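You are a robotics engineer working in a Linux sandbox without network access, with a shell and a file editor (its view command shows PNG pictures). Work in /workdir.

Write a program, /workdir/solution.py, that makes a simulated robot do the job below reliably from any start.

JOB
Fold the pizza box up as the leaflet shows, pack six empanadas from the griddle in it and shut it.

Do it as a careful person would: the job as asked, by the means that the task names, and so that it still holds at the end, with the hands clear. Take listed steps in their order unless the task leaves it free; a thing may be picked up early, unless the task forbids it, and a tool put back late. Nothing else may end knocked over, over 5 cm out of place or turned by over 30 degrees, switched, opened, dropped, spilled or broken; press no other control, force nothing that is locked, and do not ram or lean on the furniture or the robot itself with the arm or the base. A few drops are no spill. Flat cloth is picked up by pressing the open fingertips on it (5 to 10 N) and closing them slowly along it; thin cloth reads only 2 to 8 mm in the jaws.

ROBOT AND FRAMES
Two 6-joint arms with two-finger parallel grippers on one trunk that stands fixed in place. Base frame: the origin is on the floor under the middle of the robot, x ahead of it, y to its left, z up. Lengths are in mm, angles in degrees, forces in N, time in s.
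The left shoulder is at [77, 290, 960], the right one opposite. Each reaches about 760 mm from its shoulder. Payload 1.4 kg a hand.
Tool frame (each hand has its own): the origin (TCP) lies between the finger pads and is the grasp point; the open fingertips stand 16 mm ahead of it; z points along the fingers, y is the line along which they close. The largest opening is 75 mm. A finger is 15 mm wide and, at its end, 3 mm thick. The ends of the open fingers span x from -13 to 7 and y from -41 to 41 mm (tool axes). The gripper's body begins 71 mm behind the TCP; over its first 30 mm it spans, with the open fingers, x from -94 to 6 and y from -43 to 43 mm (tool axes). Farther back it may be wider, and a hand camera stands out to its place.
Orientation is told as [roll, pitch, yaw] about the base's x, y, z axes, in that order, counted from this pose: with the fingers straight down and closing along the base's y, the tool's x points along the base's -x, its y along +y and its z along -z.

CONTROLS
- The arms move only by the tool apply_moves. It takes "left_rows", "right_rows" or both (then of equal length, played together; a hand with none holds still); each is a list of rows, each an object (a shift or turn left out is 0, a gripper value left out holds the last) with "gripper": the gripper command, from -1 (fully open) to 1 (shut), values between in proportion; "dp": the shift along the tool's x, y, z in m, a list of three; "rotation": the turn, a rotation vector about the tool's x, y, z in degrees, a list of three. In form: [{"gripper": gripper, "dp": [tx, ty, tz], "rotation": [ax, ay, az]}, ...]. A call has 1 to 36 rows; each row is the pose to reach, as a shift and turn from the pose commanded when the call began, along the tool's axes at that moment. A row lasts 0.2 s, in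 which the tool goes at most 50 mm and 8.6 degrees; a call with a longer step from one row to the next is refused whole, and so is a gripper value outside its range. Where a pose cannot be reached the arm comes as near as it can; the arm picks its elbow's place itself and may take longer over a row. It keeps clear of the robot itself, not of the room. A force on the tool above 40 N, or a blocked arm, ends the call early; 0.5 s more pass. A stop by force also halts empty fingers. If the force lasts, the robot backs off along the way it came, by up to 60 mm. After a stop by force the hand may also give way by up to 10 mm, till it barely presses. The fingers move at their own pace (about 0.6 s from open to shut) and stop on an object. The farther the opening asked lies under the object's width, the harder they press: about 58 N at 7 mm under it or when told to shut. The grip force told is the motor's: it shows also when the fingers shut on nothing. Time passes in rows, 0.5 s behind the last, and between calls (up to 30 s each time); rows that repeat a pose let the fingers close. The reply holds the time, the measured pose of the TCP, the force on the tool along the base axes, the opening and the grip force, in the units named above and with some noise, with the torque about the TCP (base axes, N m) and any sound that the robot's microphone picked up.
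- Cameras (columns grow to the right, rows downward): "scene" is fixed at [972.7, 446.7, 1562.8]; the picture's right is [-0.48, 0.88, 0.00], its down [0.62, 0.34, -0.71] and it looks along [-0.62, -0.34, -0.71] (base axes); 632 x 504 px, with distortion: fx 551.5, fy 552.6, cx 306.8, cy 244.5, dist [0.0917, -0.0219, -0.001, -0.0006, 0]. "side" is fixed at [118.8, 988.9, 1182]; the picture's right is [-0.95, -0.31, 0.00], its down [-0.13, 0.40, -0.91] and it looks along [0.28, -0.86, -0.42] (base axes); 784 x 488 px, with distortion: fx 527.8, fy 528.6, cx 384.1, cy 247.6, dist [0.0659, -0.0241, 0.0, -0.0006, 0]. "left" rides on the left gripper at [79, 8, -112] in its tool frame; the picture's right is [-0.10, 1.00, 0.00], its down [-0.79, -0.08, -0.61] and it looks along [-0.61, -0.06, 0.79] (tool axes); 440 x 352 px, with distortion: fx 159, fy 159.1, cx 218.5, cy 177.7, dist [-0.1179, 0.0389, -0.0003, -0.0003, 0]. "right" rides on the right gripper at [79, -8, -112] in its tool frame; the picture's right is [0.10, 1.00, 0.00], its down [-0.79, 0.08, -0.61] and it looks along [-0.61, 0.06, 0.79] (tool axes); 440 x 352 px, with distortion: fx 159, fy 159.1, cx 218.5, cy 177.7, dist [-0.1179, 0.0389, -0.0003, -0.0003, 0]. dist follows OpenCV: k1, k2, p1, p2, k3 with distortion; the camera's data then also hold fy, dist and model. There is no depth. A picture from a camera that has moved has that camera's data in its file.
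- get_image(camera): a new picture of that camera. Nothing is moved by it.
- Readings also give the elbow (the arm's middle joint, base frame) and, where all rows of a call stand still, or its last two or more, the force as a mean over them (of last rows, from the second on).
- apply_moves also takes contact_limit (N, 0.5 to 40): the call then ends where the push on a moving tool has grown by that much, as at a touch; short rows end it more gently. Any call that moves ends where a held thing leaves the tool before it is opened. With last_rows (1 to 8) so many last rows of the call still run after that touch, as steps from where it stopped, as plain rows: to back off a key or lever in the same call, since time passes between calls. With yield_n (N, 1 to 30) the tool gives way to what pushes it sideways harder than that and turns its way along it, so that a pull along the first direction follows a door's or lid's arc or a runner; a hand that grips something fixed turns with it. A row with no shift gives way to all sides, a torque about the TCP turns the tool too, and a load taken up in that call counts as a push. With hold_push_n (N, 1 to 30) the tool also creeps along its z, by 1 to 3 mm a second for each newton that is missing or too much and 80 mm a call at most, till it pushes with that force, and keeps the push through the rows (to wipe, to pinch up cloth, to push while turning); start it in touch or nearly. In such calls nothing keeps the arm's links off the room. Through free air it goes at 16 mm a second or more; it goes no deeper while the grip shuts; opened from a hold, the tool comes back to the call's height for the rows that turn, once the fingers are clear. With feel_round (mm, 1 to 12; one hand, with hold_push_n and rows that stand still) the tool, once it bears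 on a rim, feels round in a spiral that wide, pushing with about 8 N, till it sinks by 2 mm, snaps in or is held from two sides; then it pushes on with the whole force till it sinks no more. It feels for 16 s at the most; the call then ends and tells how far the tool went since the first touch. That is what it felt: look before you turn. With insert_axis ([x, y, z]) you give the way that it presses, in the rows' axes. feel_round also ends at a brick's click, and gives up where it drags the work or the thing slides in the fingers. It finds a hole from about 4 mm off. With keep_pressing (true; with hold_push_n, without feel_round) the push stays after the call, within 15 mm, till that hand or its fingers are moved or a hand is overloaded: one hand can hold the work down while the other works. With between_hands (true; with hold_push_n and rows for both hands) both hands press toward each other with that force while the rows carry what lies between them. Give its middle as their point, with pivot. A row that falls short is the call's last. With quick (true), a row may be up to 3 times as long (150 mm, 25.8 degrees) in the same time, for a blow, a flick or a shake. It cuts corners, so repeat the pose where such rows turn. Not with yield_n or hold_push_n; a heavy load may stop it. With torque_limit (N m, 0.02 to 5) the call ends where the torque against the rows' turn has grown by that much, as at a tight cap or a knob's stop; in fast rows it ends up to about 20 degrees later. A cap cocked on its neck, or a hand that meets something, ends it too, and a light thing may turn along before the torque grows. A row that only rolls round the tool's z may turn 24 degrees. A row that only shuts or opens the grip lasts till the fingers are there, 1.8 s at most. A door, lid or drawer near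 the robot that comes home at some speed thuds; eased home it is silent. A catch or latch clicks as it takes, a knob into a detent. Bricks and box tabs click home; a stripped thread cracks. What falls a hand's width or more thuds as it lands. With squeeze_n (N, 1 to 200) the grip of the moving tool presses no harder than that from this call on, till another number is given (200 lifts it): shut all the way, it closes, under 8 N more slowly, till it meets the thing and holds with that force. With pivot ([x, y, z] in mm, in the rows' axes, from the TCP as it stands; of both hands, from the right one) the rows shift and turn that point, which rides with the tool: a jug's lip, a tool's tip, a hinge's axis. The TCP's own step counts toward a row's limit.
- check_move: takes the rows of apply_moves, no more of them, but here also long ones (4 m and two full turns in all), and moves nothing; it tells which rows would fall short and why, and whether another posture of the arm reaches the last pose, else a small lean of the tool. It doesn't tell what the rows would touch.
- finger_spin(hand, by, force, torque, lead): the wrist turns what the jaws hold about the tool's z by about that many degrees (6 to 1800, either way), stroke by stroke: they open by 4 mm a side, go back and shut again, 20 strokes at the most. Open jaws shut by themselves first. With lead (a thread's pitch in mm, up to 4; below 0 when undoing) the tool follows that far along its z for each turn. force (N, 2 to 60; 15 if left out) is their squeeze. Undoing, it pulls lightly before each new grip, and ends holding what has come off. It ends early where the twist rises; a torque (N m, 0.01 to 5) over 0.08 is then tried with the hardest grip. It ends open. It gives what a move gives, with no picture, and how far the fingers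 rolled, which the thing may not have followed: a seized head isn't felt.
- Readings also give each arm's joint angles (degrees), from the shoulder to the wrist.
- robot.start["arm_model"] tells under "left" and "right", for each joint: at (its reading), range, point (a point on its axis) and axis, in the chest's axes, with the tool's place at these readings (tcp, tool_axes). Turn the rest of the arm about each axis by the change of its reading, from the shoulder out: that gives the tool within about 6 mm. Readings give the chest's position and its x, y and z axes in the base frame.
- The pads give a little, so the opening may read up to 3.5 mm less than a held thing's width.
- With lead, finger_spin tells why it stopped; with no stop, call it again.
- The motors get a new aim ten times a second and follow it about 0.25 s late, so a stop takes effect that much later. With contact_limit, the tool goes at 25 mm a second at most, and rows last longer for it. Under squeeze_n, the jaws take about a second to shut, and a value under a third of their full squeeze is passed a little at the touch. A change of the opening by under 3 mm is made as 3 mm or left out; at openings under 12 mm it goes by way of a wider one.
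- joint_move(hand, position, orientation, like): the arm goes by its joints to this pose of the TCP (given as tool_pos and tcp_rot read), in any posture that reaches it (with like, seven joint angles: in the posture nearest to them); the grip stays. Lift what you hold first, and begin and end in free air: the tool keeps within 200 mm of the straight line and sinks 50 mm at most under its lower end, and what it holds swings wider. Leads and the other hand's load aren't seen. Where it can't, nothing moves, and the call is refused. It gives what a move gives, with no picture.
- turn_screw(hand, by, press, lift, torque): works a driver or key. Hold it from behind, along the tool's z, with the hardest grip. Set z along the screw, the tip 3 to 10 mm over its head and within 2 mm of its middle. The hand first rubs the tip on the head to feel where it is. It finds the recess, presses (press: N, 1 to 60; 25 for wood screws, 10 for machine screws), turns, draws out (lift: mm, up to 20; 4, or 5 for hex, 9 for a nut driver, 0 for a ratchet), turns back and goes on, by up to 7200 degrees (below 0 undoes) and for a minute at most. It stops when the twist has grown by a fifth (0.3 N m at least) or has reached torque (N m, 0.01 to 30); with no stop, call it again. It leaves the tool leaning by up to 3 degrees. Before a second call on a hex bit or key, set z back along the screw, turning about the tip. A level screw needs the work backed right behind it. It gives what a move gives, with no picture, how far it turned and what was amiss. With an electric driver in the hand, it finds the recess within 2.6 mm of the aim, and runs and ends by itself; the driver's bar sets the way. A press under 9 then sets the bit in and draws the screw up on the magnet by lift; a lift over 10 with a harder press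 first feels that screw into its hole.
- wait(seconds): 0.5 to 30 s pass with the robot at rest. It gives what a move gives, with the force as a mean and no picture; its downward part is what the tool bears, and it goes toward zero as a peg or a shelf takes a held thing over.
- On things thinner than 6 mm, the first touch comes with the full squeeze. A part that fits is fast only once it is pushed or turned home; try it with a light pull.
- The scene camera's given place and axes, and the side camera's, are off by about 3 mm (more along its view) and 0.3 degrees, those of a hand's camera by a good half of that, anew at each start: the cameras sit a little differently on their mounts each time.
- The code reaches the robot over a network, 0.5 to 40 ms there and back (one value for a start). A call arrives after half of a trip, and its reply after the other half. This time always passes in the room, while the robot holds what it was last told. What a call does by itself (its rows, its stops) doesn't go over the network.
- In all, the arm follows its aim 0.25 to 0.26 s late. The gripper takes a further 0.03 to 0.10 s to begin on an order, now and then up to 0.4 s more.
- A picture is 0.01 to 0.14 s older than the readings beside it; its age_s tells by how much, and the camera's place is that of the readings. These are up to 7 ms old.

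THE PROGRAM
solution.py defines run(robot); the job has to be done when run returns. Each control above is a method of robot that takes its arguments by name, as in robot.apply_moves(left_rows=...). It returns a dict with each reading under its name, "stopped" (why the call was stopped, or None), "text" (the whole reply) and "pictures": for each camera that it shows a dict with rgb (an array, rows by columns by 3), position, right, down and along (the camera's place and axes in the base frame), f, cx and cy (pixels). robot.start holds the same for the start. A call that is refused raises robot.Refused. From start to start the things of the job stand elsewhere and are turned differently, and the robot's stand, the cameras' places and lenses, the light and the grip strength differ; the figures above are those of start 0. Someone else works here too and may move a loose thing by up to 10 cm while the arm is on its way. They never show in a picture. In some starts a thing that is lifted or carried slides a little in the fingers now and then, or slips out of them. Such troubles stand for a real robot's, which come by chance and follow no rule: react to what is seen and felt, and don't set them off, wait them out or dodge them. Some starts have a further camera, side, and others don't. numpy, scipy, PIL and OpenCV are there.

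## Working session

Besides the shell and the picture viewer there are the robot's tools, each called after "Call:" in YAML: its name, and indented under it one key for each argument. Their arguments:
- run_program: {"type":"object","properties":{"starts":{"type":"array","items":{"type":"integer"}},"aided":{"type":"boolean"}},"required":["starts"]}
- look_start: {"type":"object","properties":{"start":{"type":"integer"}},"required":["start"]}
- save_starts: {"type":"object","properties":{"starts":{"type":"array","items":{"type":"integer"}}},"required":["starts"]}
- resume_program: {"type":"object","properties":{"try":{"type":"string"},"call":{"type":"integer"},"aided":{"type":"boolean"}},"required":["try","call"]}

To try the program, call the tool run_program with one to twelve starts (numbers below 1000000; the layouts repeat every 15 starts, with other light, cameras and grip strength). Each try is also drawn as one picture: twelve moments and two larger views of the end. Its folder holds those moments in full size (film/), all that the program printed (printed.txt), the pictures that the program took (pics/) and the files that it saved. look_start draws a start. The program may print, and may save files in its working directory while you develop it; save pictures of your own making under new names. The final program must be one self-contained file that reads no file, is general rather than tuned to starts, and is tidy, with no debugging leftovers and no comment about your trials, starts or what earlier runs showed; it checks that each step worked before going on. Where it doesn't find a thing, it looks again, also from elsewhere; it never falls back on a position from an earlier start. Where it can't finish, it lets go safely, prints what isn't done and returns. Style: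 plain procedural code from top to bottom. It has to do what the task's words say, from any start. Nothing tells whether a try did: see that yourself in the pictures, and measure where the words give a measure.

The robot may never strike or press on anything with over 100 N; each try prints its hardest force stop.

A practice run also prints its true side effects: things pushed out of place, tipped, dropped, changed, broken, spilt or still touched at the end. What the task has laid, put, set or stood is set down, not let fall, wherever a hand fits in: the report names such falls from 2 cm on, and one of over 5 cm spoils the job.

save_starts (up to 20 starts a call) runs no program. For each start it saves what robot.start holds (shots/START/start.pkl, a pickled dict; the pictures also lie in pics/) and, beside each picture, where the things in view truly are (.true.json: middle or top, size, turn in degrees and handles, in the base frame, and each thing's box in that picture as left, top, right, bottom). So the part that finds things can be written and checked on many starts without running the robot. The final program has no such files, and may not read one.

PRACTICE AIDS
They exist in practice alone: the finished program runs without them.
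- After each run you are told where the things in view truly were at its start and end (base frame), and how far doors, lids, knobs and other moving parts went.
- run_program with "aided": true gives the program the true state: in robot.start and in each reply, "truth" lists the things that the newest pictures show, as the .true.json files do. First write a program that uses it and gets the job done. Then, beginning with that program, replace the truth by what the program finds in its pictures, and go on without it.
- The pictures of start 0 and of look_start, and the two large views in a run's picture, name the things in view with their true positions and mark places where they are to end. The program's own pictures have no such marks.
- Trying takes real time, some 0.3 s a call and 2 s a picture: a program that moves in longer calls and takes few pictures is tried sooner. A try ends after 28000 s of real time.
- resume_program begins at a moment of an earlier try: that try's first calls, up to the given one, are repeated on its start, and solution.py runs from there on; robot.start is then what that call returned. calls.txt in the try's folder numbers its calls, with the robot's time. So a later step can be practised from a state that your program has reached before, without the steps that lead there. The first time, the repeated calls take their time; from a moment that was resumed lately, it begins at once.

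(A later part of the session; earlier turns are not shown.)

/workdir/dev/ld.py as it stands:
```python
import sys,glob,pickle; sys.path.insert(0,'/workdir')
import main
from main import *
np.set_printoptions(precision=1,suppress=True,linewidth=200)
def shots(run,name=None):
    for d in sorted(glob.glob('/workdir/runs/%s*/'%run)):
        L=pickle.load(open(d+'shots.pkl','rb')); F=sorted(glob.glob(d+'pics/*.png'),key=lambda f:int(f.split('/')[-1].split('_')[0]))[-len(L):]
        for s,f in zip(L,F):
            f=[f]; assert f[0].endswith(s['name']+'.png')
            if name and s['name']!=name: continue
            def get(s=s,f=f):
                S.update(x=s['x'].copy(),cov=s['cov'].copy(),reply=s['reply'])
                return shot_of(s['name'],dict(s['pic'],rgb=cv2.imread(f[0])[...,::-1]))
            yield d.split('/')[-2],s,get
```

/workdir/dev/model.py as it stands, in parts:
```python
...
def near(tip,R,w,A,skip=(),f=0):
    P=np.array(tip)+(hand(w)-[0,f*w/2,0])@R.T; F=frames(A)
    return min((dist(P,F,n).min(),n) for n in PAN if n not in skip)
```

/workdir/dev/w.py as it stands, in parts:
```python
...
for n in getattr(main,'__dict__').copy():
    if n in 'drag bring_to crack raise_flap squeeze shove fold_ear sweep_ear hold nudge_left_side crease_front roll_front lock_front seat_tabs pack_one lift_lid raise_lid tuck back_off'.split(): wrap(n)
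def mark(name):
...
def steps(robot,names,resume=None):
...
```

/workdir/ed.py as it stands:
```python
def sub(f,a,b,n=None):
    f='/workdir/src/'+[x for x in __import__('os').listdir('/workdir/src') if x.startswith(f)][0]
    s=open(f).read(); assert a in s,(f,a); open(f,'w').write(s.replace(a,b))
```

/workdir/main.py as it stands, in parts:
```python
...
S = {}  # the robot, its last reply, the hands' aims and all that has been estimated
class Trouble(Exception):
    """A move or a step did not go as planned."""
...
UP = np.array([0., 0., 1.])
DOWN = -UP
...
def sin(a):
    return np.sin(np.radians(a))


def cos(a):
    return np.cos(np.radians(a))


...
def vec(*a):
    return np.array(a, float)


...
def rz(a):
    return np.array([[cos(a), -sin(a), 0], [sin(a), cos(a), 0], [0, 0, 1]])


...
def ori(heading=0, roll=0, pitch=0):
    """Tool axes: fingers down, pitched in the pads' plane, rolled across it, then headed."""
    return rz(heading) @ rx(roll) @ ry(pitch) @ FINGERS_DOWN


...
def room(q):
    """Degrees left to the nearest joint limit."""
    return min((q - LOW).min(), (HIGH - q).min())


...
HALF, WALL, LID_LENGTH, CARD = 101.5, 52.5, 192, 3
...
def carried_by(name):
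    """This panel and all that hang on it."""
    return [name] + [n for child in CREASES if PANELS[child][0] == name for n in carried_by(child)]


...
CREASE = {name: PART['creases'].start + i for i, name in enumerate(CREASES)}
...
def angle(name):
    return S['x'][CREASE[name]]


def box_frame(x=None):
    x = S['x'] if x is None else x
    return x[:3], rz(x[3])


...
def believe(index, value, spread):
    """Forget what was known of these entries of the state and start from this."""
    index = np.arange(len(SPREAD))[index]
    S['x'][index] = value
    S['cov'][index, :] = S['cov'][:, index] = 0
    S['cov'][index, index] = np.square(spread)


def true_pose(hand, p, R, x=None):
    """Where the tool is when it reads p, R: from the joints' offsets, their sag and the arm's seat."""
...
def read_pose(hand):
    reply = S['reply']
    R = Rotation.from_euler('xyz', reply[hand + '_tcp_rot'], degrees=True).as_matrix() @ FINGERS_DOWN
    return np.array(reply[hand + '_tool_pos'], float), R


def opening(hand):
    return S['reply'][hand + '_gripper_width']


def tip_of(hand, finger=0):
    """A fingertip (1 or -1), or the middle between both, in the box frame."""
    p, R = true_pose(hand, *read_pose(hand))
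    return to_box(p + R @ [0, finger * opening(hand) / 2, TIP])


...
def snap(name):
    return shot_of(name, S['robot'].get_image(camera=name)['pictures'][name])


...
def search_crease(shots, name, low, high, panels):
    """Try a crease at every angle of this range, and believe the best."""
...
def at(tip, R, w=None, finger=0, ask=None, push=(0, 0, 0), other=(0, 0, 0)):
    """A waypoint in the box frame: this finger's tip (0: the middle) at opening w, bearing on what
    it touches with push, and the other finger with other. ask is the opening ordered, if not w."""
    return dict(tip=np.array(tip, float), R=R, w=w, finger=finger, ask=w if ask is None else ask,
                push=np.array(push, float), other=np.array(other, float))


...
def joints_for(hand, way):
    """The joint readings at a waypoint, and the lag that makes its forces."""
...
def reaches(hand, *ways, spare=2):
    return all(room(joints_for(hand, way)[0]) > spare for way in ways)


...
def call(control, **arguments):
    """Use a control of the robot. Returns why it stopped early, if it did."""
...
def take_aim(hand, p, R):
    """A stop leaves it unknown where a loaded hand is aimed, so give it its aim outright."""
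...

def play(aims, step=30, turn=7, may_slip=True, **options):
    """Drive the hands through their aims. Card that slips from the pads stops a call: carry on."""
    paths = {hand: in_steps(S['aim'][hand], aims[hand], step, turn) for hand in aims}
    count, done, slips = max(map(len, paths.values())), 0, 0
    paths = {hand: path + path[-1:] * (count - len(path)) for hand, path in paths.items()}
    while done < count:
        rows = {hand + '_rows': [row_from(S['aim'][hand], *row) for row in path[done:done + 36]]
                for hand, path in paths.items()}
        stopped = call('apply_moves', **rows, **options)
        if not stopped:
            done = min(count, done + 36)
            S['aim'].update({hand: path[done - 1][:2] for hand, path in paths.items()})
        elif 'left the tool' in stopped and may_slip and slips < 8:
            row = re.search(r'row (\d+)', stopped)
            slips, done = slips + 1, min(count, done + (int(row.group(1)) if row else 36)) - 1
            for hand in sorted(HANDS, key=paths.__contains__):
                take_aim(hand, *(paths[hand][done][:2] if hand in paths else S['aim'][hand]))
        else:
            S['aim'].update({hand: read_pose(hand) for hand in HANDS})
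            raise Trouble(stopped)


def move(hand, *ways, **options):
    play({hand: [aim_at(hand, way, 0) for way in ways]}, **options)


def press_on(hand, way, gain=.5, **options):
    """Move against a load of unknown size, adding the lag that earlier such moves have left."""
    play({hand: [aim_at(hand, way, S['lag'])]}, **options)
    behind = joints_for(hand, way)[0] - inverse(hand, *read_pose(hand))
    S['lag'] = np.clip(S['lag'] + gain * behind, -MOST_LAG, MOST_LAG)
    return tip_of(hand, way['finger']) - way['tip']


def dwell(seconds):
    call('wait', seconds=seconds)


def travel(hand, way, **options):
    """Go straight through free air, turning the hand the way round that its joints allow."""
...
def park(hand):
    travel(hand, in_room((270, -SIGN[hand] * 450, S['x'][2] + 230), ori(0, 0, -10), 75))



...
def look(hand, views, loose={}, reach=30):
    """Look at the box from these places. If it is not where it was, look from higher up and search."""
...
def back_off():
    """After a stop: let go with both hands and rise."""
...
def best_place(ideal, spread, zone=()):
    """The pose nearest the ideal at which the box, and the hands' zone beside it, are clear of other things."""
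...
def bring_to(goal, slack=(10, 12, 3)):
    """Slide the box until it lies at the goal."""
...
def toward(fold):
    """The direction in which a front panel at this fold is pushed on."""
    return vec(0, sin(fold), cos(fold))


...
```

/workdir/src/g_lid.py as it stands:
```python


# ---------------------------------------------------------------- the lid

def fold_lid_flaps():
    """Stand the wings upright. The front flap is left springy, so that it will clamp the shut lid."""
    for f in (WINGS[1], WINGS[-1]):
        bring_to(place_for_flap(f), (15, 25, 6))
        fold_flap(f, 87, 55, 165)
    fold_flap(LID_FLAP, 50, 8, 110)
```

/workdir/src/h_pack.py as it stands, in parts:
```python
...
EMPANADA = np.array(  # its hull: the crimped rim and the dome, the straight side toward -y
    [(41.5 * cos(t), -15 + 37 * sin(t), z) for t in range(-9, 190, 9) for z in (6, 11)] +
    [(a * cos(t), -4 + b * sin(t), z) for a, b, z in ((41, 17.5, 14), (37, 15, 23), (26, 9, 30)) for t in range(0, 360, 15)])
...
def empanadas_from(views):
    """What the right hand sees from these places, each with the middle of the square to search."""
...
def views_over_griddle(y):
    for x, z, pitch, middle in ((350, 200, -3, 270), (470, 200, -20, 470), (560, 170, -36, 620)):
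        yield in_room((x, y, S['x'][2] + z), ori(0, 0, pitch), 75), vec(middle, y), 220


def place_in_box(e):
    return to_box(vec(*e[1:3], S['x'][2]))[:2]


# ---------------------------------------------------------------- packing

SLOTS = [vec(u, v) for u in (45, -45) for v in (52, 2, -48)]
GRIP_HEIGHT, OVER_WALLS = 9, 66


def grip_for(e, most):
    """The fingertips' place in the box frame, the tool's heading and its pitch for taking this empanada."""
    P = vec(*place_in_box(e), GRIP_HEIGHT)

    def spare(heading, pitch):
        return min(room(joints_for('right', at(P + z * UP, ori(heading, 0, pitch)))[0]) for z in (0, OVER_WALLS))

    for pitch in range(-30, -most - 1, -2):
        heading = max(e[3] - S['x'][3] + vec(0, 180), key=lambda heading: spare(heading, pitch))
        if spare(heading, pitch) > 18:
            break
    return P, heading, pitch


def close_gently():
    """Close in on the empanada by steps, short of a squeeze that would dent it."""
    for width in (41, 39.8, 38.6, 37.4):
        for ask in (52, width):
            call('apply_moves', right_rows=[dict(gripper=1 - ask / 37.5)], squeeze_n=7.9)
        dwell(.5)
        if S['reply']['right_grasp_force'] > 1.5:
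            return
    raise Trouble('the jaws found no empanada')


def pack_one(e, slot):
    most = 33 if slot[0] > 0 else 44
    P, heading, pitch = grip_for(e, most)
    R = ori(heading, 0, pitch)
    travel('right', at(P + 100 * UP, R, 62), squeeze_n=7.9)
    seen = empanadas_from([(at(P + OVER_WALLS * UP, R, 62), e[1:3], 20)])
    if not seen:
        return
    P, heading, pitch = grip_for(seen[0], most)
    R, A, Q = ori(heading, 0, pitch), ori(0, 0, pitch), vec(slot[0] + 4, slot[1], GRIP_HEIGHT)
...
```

```bash
cd /workdir
python3 - <<'E'
from ed import sub
s=open('src/h_pack.py').read()
a=s.index('# ---------------------------------------------------------------- packing')
s=s[:a]+'''# ---------------------------------------------------------------- packing

SLOTS = [vec(u, v) for u in (-45, 45) for v in (52, 2, -48)]
GRIP_HEIGHT, OVER_WALLS = 9, 66
OVER_BOX = at((40, 0, 170), ori(0, 0, -8), 75)


def grip_for(e):
    """The fingertips' place in the box frame, the tool's heading and its pitch for taking this empanada."""
    P = vec(*place_in_box(e), GRIP_HEIGHT)

    def spare(heading, pitch):
        R = ori(heading, 0, pitch)
        camera = S['x'][:3] + box_frame()[1] @ (P + R @ vec(79, 0, -128))
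        return min(camera[0] - 180, *(room(joints_for('right', at(P + z * UP, R))[0]) for z in (0, OVER_WALLS)))

    grips = [(heading, pitch) for pitch in (-30, -33, -22, -14, -6, 2, 9, 15) for heading in e[3] - S['x'][3] + vec(0, 180)]
    return (P, *max(grips, key=lambda grip: min(spare(*grip), 18)))


def gap_beside(e, others):
    """The room for a finger between this empanada and its nearest neighbour."""
    apart = [abs((other[1:3] - e[1:3]) @ rz(e[3])[:2, :2]) for other in others if other is not e]
    return min([40] + [across - 43 for along, across in apart if along < 55])


def holding():
    return S['reply']['right_grasp_force'] > 1.2


def close_gently():
    """Close in on the empanada by steps, short of a squeeze that would dent it."""
    for width in (41, 40.5, 39.7, 38.6, 37.4):
        for ask in (52, width):
            call('apply_moves', right_rows=[dict(gripper=1 - ask / 37.5)], squeeze_n=7.9)
        dwell(.5)
        if S['reply']['right_grasp_force'] > 2.8:
            return
    raise Trouble('the jaws found no empanada')


def carry_to(P, R):
    """Lift the empanada just over the walls, take it to this place and set it down."""
    here = at(tip_of('right'), box_frame()[1].T @ true_pose('right', *read_pose('right'))[1])
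    rise = GRIP_HEIGHT + OVER_WALLS - here['tip'][2]
    move('right', *[dict(here, tip=here['tip'] + share * rise * UP) for share in (.05, .2, 1)], step=20, carry_on=holding)
    travel('right', at(P + OVER_WALLS * UP, R), carry_on=holding)
    move('right', at(P + 8 * UP, R), at(P + 3 * UP, R), at(P, R), step=12, carry_on=holding)
    move('right', *[at(P, R, 52)] * 3, at(P + 100 * UP, R, 52), step=15)


def pack_one(e, slot, w):
    """Go down to the empanada, looking again on the way, and put it in the slot. False if it is gone."""
    P, heading, pitch = grip_for(e)
    travel('right', at(P + 100 * UP, ori(heading, 0, pitch), w), squeeze_n=7.9)
    for height in (OVER_WALLS, 36):
        seen = empanadas_from([(at(P + height * UP, ori(heading, 0, pitch), w), e[1:3], 16)])
        if not seen or np.linalg.norm(seen[0][1:3] - e[1:3]) > 15:
            return False
        e = seen[0]
        P, heading = vec(*place_in_box(e), GRIP_HEIGHT), heading + (e[3] - S['x'][3] - heading + 90) % 180 - 90
    R = ori(heading, 0, pitch)
    move('right', *[at(P + height * UP, R, w) for height in (30, 20, 10, 4, 0)])
    close_gently()
    try:
        carry_to(vec(slot[0] - pitch / 12, slot[1], GRIP_HEIGHT), ori(0, 0, pitch))
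    except Trouble:
        if holding():
            take_aim('right', *read_pose('right'))
            carry_to(P, R)
        raise
    return True


def in_slot(e, slot):
    return (abs(place_in_box(e) - slot) < (11, 13)).all() and abs(sin(e[3] - S['x'][3])) < .35


def pack():
    """Fill the slots, the near column and the back row first. One that slipped inside the box is laid straight."""
    bring_to(best_place(vec(380, 58, 8), vec(10, 15, 4), [(u, -120) for u in (-90, 0, 90)]), (8, 10, 3))
    park('left')
    lying, tidied, y = [], 0, -200
    for attempt in range(20):
        look('right', [OVER_BOX], reach=14)
        packed = empanadas_from([(OVER_BOX, S['x'][:2], 75)])
        astray = [e for e in packed if not any(in_slot(e, slot) for slot in SLOTS)][:3 - tidied]
        if len(packed) >= 6 and not astray:
            return
        if not lying and not astray:
            lying = [e for e in empanadas_from(views_over_griddle(y)) if abs(place_in_box(e)).max() > HALF and e[0] > .36]
            lying = sorted(lying[:6 - len(packed)], key=lambda e: e[1] + 400 * (gap_beside(e, lying) < 12))
            y = np.mean([e[2] for e in lying]) if lying else -200 + 90 * (-1) ** attempt
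        if not lying and not astray:
            continue
        tidied += bool(astray)
        e, others = (astray[0], packed) if astray else (lying.pop(0), lying)
        taken = [place_in_box(other) for other in packed if other is not e]
        slot = max(SLOTS, key=lambda slot: min([1] + [(abs(p - slot) / (78, 40)).max() for p in taken]))
        try:
            if not pack_one(e, slot, np.clip(38 + gap_beside(e, others), 52, 62)):
                lying = []
        except Trouble:
            back_off()
            lying = []
    raise Trouble('not all six empanadas are in the box')
'''
open('src/h_pack.py','w').write(s)
sub('c_motion','may_slip=True, **options','carry_on=lambda: True, **options')
sub('c_motion',"and may_slip and slips","and carry_on() and slips")
s=open('src/g_lid.py').read()
open('src/g_wings.py','w').write(s.replace('- the lid\n',"- the lid's flaps\n"))
import os; os.remove('src/g_lid.py')
open('src/i_lid.py','w').write('''

# ---------------------------------------------------------------- shutting the lid

def on_lid(wall, bend, s, off=0, u=5):
    """The point s along the lid and off its outer face, with the back wall and the lid's crease at these folds."""
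    t = wall + bend
    return vec(u, HALF + WALL * cos(wall) + s * cos(t) + off * sin(t), 1.5 + WALL * sin(wall) + s * sin(t) - off * cos(t))


def lid_lies_flat():
    travel('left', at((20, 300, 250), ori(0, 0, -5), 75))
    shots, x, cov = [snap(name) for name in ['left'] + S['fixed']], S['x'].copy(), S['cov'].copy()
    believe(CREASE['lid'], 0, 1)
    if search_crease(shots, 'back wall', 0, 40, carried_by('lid')) > 25 and angle('back wall') < 11:
        return True
    S['x'], S['cov'] = x, cov
    return False


def stop_front():
    """Stand the shut right hand before the front wall, so that the box can't slide that way."""
    R = ori(0, 30, -25)
    travel('right', at((0, -140, 110), R, 0), squeeze_n=200)
    move('right', at((0, -120, 26), R, 0), at((0, -105, 26), R, 0), step=12)


def lift_lid():
    """Raise the lid by its flap till the back wall's crease has given. Let go, it rests clear of the table."""
    look('left', [at((20, 330, 130), ori(), 75)], {'back wall': (0, 12), 'lid flap': (40, 100)}, 14)
    fold, rest = angle('lid flap'), angle('back wall')

    def gripping(t, w=3, ask=0, load=0):
        push = 1.2 * toward(-t) - min(1, t / 15) * toward(90 - t)
        P = on_lid(.85 * t, .15 * t, LID_LENGTH, u=10) + 20 * toward(90 - t - fold)
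        return at(P, ori(0, min(fold - 90 + t, 42), -28), w, ask=ask, push=load * push)

    start, folds = gripping(rest, 40, 40), np.linspace(rest, 85, 13)
    travel('left', dict(start, tip=start['tip'] - 70 * start['R'][:, 2]), squeeze_n=25)
    move('left', start, *[gripping(rest)] * 5, step=20)
    if not 1 < opening('left') < 8:
        raise Trouble('the lid flap is not in the jaws')
    move('left', *[gripping(t, load=1) for t in folds[1:]], step=15)
    dwell(5)
    move('left', *[gripping(t) for t in folds[11:4:-1]], step=20)
    end = gripping(folds[5], 50, 50)
    move('left', *[end] * 3, dict(end, tip=end['tip'] - 50 * end['R'][:, 2]),
         at(end['tip'] + (0, 20, 100), ori(0, -20, -20), 50), step=20)


def swing_lid():
    """Get under the lid's edge with the shut left hand, swing it over and hold it ajar."""
    def leaned(lean):
        return ori(0, -lean, -12 - .4 * lean)

    def under_edge(wall, bend, lean, depth, force=0):
        R = leaned(lean)
        return at(on_lid(wall, bend, 193, 2) + depth * R[:, 2] + 4 * R[:, 1], R, 0, push=force * toward(-wall - bend))

    def on_face(wall, bend, s, R, force):
        return at(on_lid(wall, bend, s, 3), R, 0, push=force * toward(-wall - bend))

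    start = under_edge(14, 0, 55, 30)
    travel('left', dict(start, tip=start['tip'] + (0, 75, 160)), squeeze_n=200)
    move('left', dict(start, tip=start['tip'] + (0, 60, 0)), dict(start, tip=start['tip'] + (0, 10, 0)))
    move('left', under_edge(25, 5, 55, 35, 1.5), under_edge(45, 10, 48, 45, 1.5), on_face(65, 14, 140, leaned(35), 1.5),
         on_face(82, 18, 140, leaned(20), 1.5), on_face(90, 25, 140, leaned(8), 1.5), step=12)
    move('left', on_face(90, 38, 125, ori(0, -8, -15), 1.8), on_face(90, 48, 100, ori(0, -20, -15), 2.2), step=10)
    move('right', at((0, -150, 45), ori(0, 25, -25), 0), at((0, -190, 150), ori(0, 20, -25), 75))
    move('left', on_face(90, 60, 70, ori(0, -40, -15), 3), step=10)
    believe([CREASE['back wall'], CREASE['lid']], (90, 59), (2, 4))


def look_from_front(loose):
    look('right', [at((20, -190, 150), ori(0, 25, -20), 75), at((0, -210, 170), ori(70, 0, -25), 75)], loose, 14)


def tuck():
    """One right fingertip holds the lid down while the other pad folds the flap in behind the front wall."""
    def held(ajar, s, roll, push=(0, 0, 0), off=2):
        return at(on_lid(90, 90 - ajar, s, off, 0), ori(0, roll, -20), 75, 1, push=push)

    travel('right', held(30, 160, -5, off=65), squeeze_n=200)
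    move('right', held(30, 145, -5, off=40), held(30, 145, -3), held(25, 145, 0, 1.5 * DOWN), step=12)
    R = ori(0, -15, -12)
    move('left', at(on_lid(90, 60, 70, 20), ori(0, -40, -15), 0), at((0, 135, 70), ori(0, -25, -12), 0),
         at((0, 125, 38), R, 0), at((0, 107, 38), R, 0, push=(0, -1.5, 0)), step=12)
    S['lag'] = np.zeros(6)
    for ajar, below, gap, share, roll in ((22, 22, 14, .6, 0), (20, 23, 4, .9, 1), (17, 23, 1, 1, 3), (13, 23, 0, 1, 5),
                                          (9, 23, 1, .8, 7), (7.5, 21, 2, .6, 7)):
        P = on_lid(90, 90 - ajar, LID_LENGTH, u=0) - (0, 1.5 + gap, below)
        press_on('right', at(P, ori(0, roll, -20), 75, -1, push=share * vec(0, 3.5, -2.5)), .6, step=6)
    move('right', held(7, 150, 3, (0, -1.5, -2)), step=8)
    move('right', held(4, 165, 0, (0, -1, -3)), held(0, 170, 0, 8 * DOWN), step=6)
    dwell(5)
    move('left', at((0, 140, 38), R, 0), at((0, 180, 150), R, 0))
    move('right', held(0, 170, 0), held(0, 170, 0, off=100), step=12)


def shut_lid():
    for attempt in range(5):
        try:
            flat = lid_lies_flat()
            stop_front()
            if flat:
                lift_lid()
            swing_lid()
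            look_from_front({'lid': (40, 80), 'lid flap': (45, 100)})
            tuck()
            park('left')
            dwell(10)
            believe([CREASE['lid'], CREASE['lid flap']], 90, 3)
            look_from_front({'lid': (40, 95)})
            if angle('back wall') + angle('lid') > 177:
                return
        except Trouble:
            back_off()
    raise Trouble('the lid does not stay shut')
''')
E
./build; cat > dev/dry_more.py <<'E'
EM=[vec(.7,x,y,5) for x in(242,345,447) for y in(-224,-301)]; INB=[]
def fake_e(views):
    views=list(views)
    for v,c,r in views: travel('right',v)
    if len(views)==1 and views[0][2]<50: return [vec(.7,*views[0][1],5)]
    return list(INB) if len(views)==1 else list(EM)
main.empanadas_from=fake_e
def done(e,slot,w):
    EM[:]=[x for x in EM if x is not e]; INB.append(vec(.7,*(S['x'][:3]+box_frame()[1]@vec(*slot,0))[:2],S['x'][3])); print(e,slot,w,grip_for(e)[1:])
after('pack_one',done)
main.snap=lambda n: None
def flat():
    travel('left', at((20, 300, 250), ori(0, 0, -5), 75)); return True
main.lid_lies_flat=flat
after('tuck',lambda: seta('lid',92))
E
sed -i "s/if room(q+l)<0: note/if room(q+l)<0 and abs(l).max()>0: note/" dry; ./dry 100_start8 fold_front fold_lid_flaps pack shut_lid 2>&1 | cut -c1-200
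```

```text
fold_lid_flaps calls 97, 209 s, pictures 32 box [384.  75.   4.]
TROUBLE out of reach of the right arm tr(main,a)()
                                                         ~~~~~~~~~~~~~~~^^
  File "/workdir/main.py", line 1432, in pack
    packed = empanadas_from([(OVER_BOX, S['x'][:2], 75)])
  File "<string>", line 4, in fake_e
  File "/workdir/main.py", line 651, in travel
    p1, R1, ask = aim_at(hand, way, 0)
                  ~~~~~~^^^^^^^^^^^^^^
  File "/workdir/main.py", line 566, in aim_at
    raise Trouble('out of reach of the %s arm' % hand)
main.Trouble: out of reach of the right arm

pack:1431 view unreachable 0 [44. 67. 14. 93. 94. 38.]
```

```bash
cd /workdir; python3 - <<'E'
from ed import sub
sub('h_pack',"at((40, 0, 170), ori(0, 0, -8), 75)","at((-15, -10, 170), ori(5, 0, -17), 75)")
E
./build;  ./dry 100_start8 fold_front fold_lid_flaps pack shut_lid 2>&1 | cut -c1-200
```

```text
fold_lid_flaps calls 97, 209 s, pictures 32 box [384.  75.   4.]
Traceback (most recent call last):
  File "/workdir/main.py", line 1412, in pack_one
    carry_to(vec(slot[0] - pitch / 12, slot[1], GRIP_HEIGHT), ori(0, 0, pitch))
    ~~~~~~~~^^^^^^^^^^^^^^^^^^^^^^^^^^^^^^^^^^^^^^^^^^^^^^^^^^^^^^^^^^^^^^^^^^^
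  File "/workdir/main.py", line 1393, in carry_to
    travel('right', at(P + OVER_WALLS * UP, R), carry_on=holding)
    ~~~~~~^^^^^^^^^^^^^^^^^^^^^^^^^^^^^^^^^^^^^^^^^^^^^^^^^^^^^^^
  File "/workdir/main.py", line 651, in travel
    p1, R1, ask = aim_at(hand, way, 0)
                  ~~~~~~^^^^^^^^^^^^^^
  File "/workdir/main.py", line 566, in aim_at
    raise Trouble('out of reach of the %s arm' % hand)
main.Trouble: out of reach of the right arm

During handling of the above exception, another exception occurred:

Traceback (most recent call last):
  File "/workdir/./dry", line 70, in <module>
    try: exec(a,vars(main)) if not a.isidentifier() else getattr(main,a)()
                                                         ~~~~~~~~~~~~~~~^^
  File "/workdir/main.py", line 1447, in pack
    if not pack_one(e, slot, np.clip(38 + gap_beside(e, others), 52, 62)):
           ~~~~~~~~^^^^^^^^^^^^^^^^^^^^^^^^^^^^^^^^^^^^^^^^^^^^^^^^^^^^^^
  File "/workdir/./dry", line 62, in w
    def w(*a,**k): r=f(*a,**k); g(*a,**k); return r
                     ~^^^^^^^^
  File "/workdir/main.py", line 1415, in pack_one
    take_aim('right', *read_pose('right'))
    ~~~~~~~~^^^^^^^^^^^^^^^^^^^^^^^^^^^^^^
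  File "/workdir/main.py", line 604, in take_aim
    like=S['reply'][hand + '_joint angles']):
         ~~~~~~~~~~^^^^^^^^^^^^^^^^^^^^^^^^
KeyError: 'right_joint angles'
```

```bash
cd /workdir; python3 - <<'E'
from ed import sub
sub('h_pack',"for v in (52, 2, -48)]","for v in (-48, 2, 52)]")
sub('h_pack',"""    close_gently()
    try:
        carry_to(vec(slot[0] - pitch / 12, slot[1], GRIP_HEIGHT), ori(0, 0, pitch))
""","""    close_gently()
    while pitch > -30 and (pitch > -10 and slot[0] > 0 or not reaches('right', at((*slot, 75), ori(0, 0, pitch)), spare=15)):
        pitch -= 2
    try:
        carry_to(vec(slot[0] - pitch / 12, slot[1], GRIP_HEIGHT), ori(0, 0, pitch))
""")
sub('h_pack',"the near column and the back row first","the near column first")
E
sed -i "s/h+'_grasp_force':3}/h+'_grasp_force':3,h+'_joint angles':0}/" dry; ./build;  ./dry 100_start8 fold_front fold_lid_flaps pack shut_lid 2>&1 | cut -c1-200
```

```text
fold_lid_flaps calls 97, 209 s, pictures 32 box [384.  75.   4.]
[   1.  242. -224.    5.] [-45. -48.] 62.0 (np.float64(-3.0), 15)
[   1.  242. -301.    5.] [-45.   2.] 62 (np.float64(-3.0), 15)
[   1.  345. -224.    5.] [-45.  52.] 62.0 (np.float64(-3.0), -30)
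[   1.  345. -301.    5.] [ 45. -48.] 62 (np.float64(-3.0), -30)
[   1.  447. -224.    5.] [45.  2.] 62.0 (np.float64(-3.0), -30)
[   1.  447. -301.    5.] [45. 52.] 62 (np.float64(-3.0), -30)
pack calls 180, 351 s, pictures 41 box [379.  58.   8.]
TROUBLE the lid does not stay shut Traceback (most recent call last):
  File "/workdir/./dry", line 70, in <module>
    try: exec(a,vars(main)) if not a.isidentifier() else getattr(main,a)()
                                                         ~~~~~~~~~~~~~~~^^
  File "/workdir/main.py", line 1572, in shut_lid
    raise Trouble('the lid does not stay shut')
main.Trouble: the lid does not stay shut

shut_lid:1560/lift_lid:1493/travel:657 shelf 8 [array([290., 439., 814.]), array([389., -52., 779.])]
shut_lid:1560/lift_lid:1494 shelf 3 [array([300., 432., 801.]), array([389., -52., 779.])]
shut_lid:1560/lift_lid:1497/joints_for:556 loaded room left -5 [ 43.  30.  69.  93. 141.  42.]
```

```bash
cd /workdir; python3 - <<'E'
from ed import sub
sub('h_pack',"vec(380, 58, 8)","vec(388, 58, 3)")
sub('i_lid',"""        return at(P, ori(0, min(fold - 90 + t, 42), -28), w, ask=ask, push=load * push)
""","""        ways = [at(P, ori(0, min(fold - 90 + t, 42) - less, -24 - t / 10), w, ask=ask, push=load * push)
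                for less in range(0, 21, 2)]
        return next((way for way in ways if reaches('left', way)), ways[-1])
""")
E
./build;  ./dry 100_start8 fold_front fold_lid_flaps pack shut_lid 2>&1 | cut -c1-200 | grep -v "^\["; cat > solution.py <<'E'
import sys; sys.path.insert(0,'/workdir/dev')
from w import *
def run(robot): steps(robot,['fold_lid_flaps','pack','shut_lid'],resume=('100_start8','fold_front'))
E
sed -i "s/lift_lid raise_lid tuck back_off/lift_lid swing_lid tuck back_off/" dev/w.py; grep MARK runs/100_start8/log.txt
```

```text
fold_lid_flaps calls 97, 209 s, pictures 32 box [384.  75.   4.]
pack calls 180, 352 s, pictures 41 box [387.  58.   3.]
shut_lid calls 213, 448 s, pictures 46 box [387.  58.   3.]
MARK find_blank 0
MARK survey 27
MARK fold_sides 137
MARK to_work_place 165
MARK fold_ears 216
MARK fold_front 274
```

Call:
resume_program:
  try: "100_start8"
  call: 274
  aided: true

```text
start 8: the program ran to its end; ended at 1197 s after 329 calls; force stops 0; side effects: none; picture: runs/104_start8/film.png
truly, at the start (base frame, mm): pizza box middle [334.0, 128.0, 741.0], turned 19.0 degrees; empanada middle [449.0, -220.0, 757.0], turned 8.0 degrees; pizza box inside top [334.0, 129.0, 743.0], turned 19.0 degrees; empanada middle [550.0, -139.0, 757.0], turned 7.0 degrees; empanada middle [552.0, -217.0, 757.0], turned 0.0 degrees; empanada middle [344.0, -145.0, 757.0], turned 6.0 degrees; empanada middle [447.0, -142.0, 757.0], turned -1.0 degrees; empanada middle [346.0, -223.0, 757.0], turned -3.0 degrees; pizza box front wall middle [375.0, 7.0, 741.0], turned to -0.0 degrees (shut 90.0, open 0.0); pizza box left side middle [214.0, 87.0, 741.0], turned to 0.0 degrees (shut 90.0, open 0.0); pizza box wall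 top middle [384.0, -20.0, 741.0], turned to -0.0 degrees (shut 90.0, open 0.0); pizza box left front ear middle [255.0, -34.0, 741.0], turned to -0.0 degrees (shut 90.0, open 0.0); pizza box inner wall middle [393.0, -47.0, 741.0], turned to 0.0 degrees (shut 90.0, open 0.0); pizza box right side middle [455.0, 168.0, 741.0], turned to 0.0 degrees (shut 90.0, open 0.0); pizza box right front ear middle [495.0, 48.0, 741.0], turned to -0.0 degrees (shut 90.0, open 0.0); pizza box back wall middle [293.0, 248.0, 741.0], turned to -0.0 degrees (shut 90.0, open 0.0)
truly, at the end (base frame, mm): pizza box middle [386.0, 63.0, 741.0], turned 4.0 degrees; empanada middle [337.0, 9.0, 756.0], turned 7.0 degrees; pizza box inside top [385.0, 65.0, 743.0], turned 4.0 degrees; empanada middle [335.0, 58.0, 756.0], turned 7.0 degrees; empanada middle [332.0, 111.0, 756.0], turned 6.0 degrees; empanada middle [428.0, 16.0, 756.0], turned 8.0 degrees; empanada middle [423.0, 66.0, 756.0], turned 7.0 degrees; empanada middle [418.0, 118.0, 756.0], turned 6.0 degrees; pizza box wall top middle [393.0, -35.0, 793.0], turned to 90.4 degrees (shut 90.0, open 0.0); griddle middle [448.0, -183.0, 745.0], turned -88.0 degrees; pizza box front wall middle [393.0, -38.0, 767.0], turned to 89.4 degrees (shut 90.0, open 0.0); pizza box inner wall middle [393.0, -31.0, 767.0], turned to 88.8 degrees (shut 90.0, open 0.0); pizza box right front ear middle [465.0, -30.0, 767.0], turned to 89.6 degrees (shut 90.0, open 0.0); pizza box left side middle [284.0, 56.0, 767.0], turned to 89.2 degrees (shut 90.0, open 0.0); pizza box right side middle [487.0, 71.0, 767.0], turned to 89.7 degrees (shut 90.0, open 0.0); pizza box lid flap middle [380.0, 134.0, 981.0], turned to 38.0 degrees (shut 90.0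, open 0.0)
truly, parts that move: pizza box front wall turns from 90 (shut) to 0 (open) degrees: -0 at the start, -0 to 90.8 on the way, 89.4 at the end; pizza box left side turns from 90 (shut) to 0 (open) degrees: 0 at the start, 0 to 137 on the way, 89.2 at the end; pizza box wall top turns from 90 (shut) to 0 (open) degrees: -0 at the start, -0 to 98.4 on the way, 90.4 at the end; pizza box left front ear turns from 90 (shut) to 0 (open) degrees: -0 at the start, -3.6 to 156.3 on the way, 89.6 at the end; pizza box inner wall turns from 90 (shut) to 0 (open) degrees: 0 at the start, 0 to 109.9 on the way, 88.8 at the end; pizza box right side turns from 90 (shut) to 0 (open) degrees: 0 at the start, 0 to 135.9 on the way, 89.7 at the end; pizza box right front ear turns from 90 (shut) to 0 (open) degrees: -0 at the start, -2 to 150.8 on the way, 89.6 at the end; pizza box back wall turns from 90 (shut) to 0 (open) degrees: -0 at the start, -2.9 to 90.6 on the way, 84 at the end
```

```bash
cd /workdir; ./sm 104 '^(>>|==|!!|MARK)' 150 | grep -v "^>> look.*\]  $"
```

```text
#### 104_start8
== bring_to [384.  75.   4.] 
== shove 1 [384.  75.   4.] 
== crack right lid wing 
>> look t550/866 box 381,76,4 err [-1.  1.  0.] RW 6(14) 
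== crack right lid wing 
>> look t563/887 box 379,72,5 err [1. 1. 0.] RW 10(22) 
== raise_flap [384.  75.   4.] 0 0 right lid wing 
== raise_flap [384.  75.   4.] 55 7 right lid wing 
== squeeze 165 right lid wing 
== bring_to [414.  75.   0.] 
== shove 1 [414.  75.   0.] 
== crack left lid wing 
>> look t661/1052 box 412,74,0 err [1. 1. 0.] LW 7(15) 
== crack left lid wing 
== raise_flap [414.  75.   0.] 0 0 left lid wing 
== raise_flap [414.  75.   0.] 55 7 left lid wing 
>> look t716/1139 box 416,78,1 err [1. 1. 1.] RBE 91(94) 
== squeeze 165 left lid wing 
>> look t738/1174 box 416,78,1 err [2. 2. 1.] RBE 90(94) 
== crack lid flap 
>> look t760/1207 box 417,75,1 err [2. 1. 1.] LF 9(14) 
== raise_flap [384.  75.   4.] 0 0 lid flap 
== raise_flap [384.  75.   4.] 8 7 lid flap 
MARK fold_lid_flaps 426
== bring_to [387.  58.   3.] 
>> look t812/1289 box 385,67,4 err [-0.  1.  0.] WT 66(90) 
== pack_one [-45. -48.] 62.0 
>> look t879/1404 box 387,65,4 err [ 2. -1.  0.] RS 87(90) WT 61(90) 
== pack_one [-45.   2.] 
>> look t909/1449 box 386,65,4 err [ 1. -1.  0.] WT 56(90) IW 86(89) 
== pack_one [-45.  52.] 62.0 
>> look t936/1492 box 386,66,4 err [1. 0. 0.] WT 54(90) 
== pack_one [ 45. -48.] 
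>> look t965/1534 box 385,67,4 err [-0.  1.  0.] WT 53(90) 
== pack_one [45.  2.] 62.0 
>> look t992/1576 box 385,68,4 err [0. 2. 0.] WT 53(90) IW 96(89) 
== pack_one [-45. -48.] 52.0 
>> look t1005/1595 box 387,66,4 err [ 2. -0.  0.] RS 87(90) WT 52(90) IW 97(89) 
== pack_one [-45. -48.] 52.0 
>> look t1018/1615 box 386,66,4 err [ 1. -0.  0.] WT 51(90) IW 98(89) 
== pack_one [45. 52.] 
>> look t1083/1724 box 386,66,4 err [1. 0. 0.] WT 51(90) IW 99(89) 
MARK pack 559
== lift_lid 
>> look t1097/1746 box 385,69,4 err [0. 3. 0.] WT 51(90) IW 99(89) 
== swing_lid 
>> look t1146/1864 box 385,64,4 err [-0.  1. -0.] WT 51(90) IW 99(89) 
== tuck 
>> look t1196/1980 box 384,63,4 err [-2.  0. -0.] RBE 93(90) WT 51(90) IW 100(89) BW 89(84) LID 90(67) LF 90(38) 
MARK shut_lid 603
>> END t1196/1980 box 384,63,4 err [-2.  0. -0.] RBE 93(90) WT 51(90) IW 100(89) BW 89(84) LID 90(67) LF 90(38) 
```

```bash
cd /workdir; sed -n '/MARK pack/,$p' runs/104_start8/log.txt | grep -v "^\.[0-9]" | cut -c1-170 | sed 's/shut_lid\///'
```

```text
MARK pack 559
565 stop_front:1479 r[0,-107,27] F[0,2,-2] w0/45 
== lift_lid 
.  fit left 567 46/75 [385.3  69.3 739.8   4.9]
.  fit left 567 124/155 [385.4  69.4 739.8   4.4]
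>> look t1097/1746 box 385,69,4 err [0. 3. 0.] WT 51(90) IW 99(89) 
569 lift_lid:1496 l[9,355,23] F[3,2,-1] w2/25 LF=58
570 lift_lid:1499 l[9,122,256] F[1,-3,-1] w2/26 box=(385,62,743,4,1) LID=15 LF=52
571 lift_lid:1500 LID=14
572 lift_lid:1501 l[14,295,166] F[5,5,-1] w2/25 box=(385,63,745,4,2) LID=1 LF=58
573 lift_lid:1503 l[9,296,268][8,343,251] F[10,7,8] w50/0 box=(386,63,741,4,0) LF=56
== swing_lid 
575 swing_lid:1521 l[22,334,38] F[-4,-8,4] w0/41 LID=-1
576 swing_lid:1522 l[5,44,181] F[2,-3,1] w0/41 box=(385,63,741,4,0) LID=22
577 swing_lid:1524 l[6,20,125] F[-1,2,-1] w0/41 LID=48
578 swing_lid:1525 r[0,-224,134][0,-153,160] F[-2,0,2] w75/0 BW=91 LBE=93
579 swing_lid:1526 l[5,35,95] F[-2,3,-3] w0/41 LID=57
.  fit right 581 38/42 [385.5  65.  739.8   4.1]
.  fit right 583 55/64 [384.4  64.8 739.8   4.1]
.  fit right 581 109/134 [386.5  63.9 739.9   4.1]
.  fit right 583 61/68 [384.8  63.7 739.9   4. ]
>> look t1146/1864 box 385,64,4 err [-0.  1. -0.] WT 51(90) IW 99(89) 
== tuck 
585 tuck:1540 r[-2,-107,114][-1,-32,112] F[-9,-8,-3] w75/0 LID=67
586 tuck:1542 l[-1,105,40] F[5,-3,-1] w0/41 
587 tuck:1548 r[-3,-94,102][-3,-19,102] F[-3,0,-2] w75/0 BW=90 LID=70 LF=73
588 tuck:1548 r[-3,-87,100][-3,-12,101] F[-1,3,-4] w75/0 BW=86 RBE=92 LBE=91 LID=75 LF=80
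589 tuck:1548 r[-3,-89,86][-3,-14,89] F[-1,4,-4] w75/0 RBE=89 LBE=89 LID=80
590 tuck:1548 r[-2,-89,80][-2,-14,85] F[-3,0,-7] w75/0 box=(386,64,741,4,0) LID=81
591 tuck:1548 r[0,-91,76][-1,-17,85] F[3,5,-12] w75/0 FW=90
592 tuck:1548 r[0,-91,74][-1,-17,84] F[3,3,-16] w75/0 
593 tuck:1549 r[-3,-129,70][-2,-54,72] F[0,0,-3] w75/0 box=(386,63,741,4,0) FW=89 BW=90 RBE=90 LBE=90 LID=84 LF=56
594 tuck:1550 r[-2,-136,59][-3,-61,61] F[-2,-4,-10] w75/0 FW=90 LF=23
595 tuck:1551 LF=22
596 tuck:1552 l[-2,178,146] F[3,2,3] w0/41 LID=88 LW=90
597 tuck:1553 r[-2,-141,150][-2,-66,151] F[2,1,2] w75/0 FW=89 BW=84 LID=67 LF=38
599 shut_lid:1567 
.  fit right 601 57/63 [384.6  64.  739.9   4.1]
.  fit right 603 59/66 [384.1  63.9 739.8   4.1]
.  fit right 601 83/102 [384.7  63.  739.9   3.9]
.  fit right 603 55/68 [384.4  63.1 739.8   3.9]
>> look t1196/1980 box 384,63,4 err [-2.  0. -0.] RBE 93(90) WT 51(90) IW 100(89) BW 89(84) LID 90(67) LF 90(38) 
MARK shut_lid 603
>> END t1196/1980 box 384,63,4 err [-2.  0. -0.] RBE 93(90) WT 51(90) IW 100(89) BW 89(84) LID 90(67) LF 90(38) 
```

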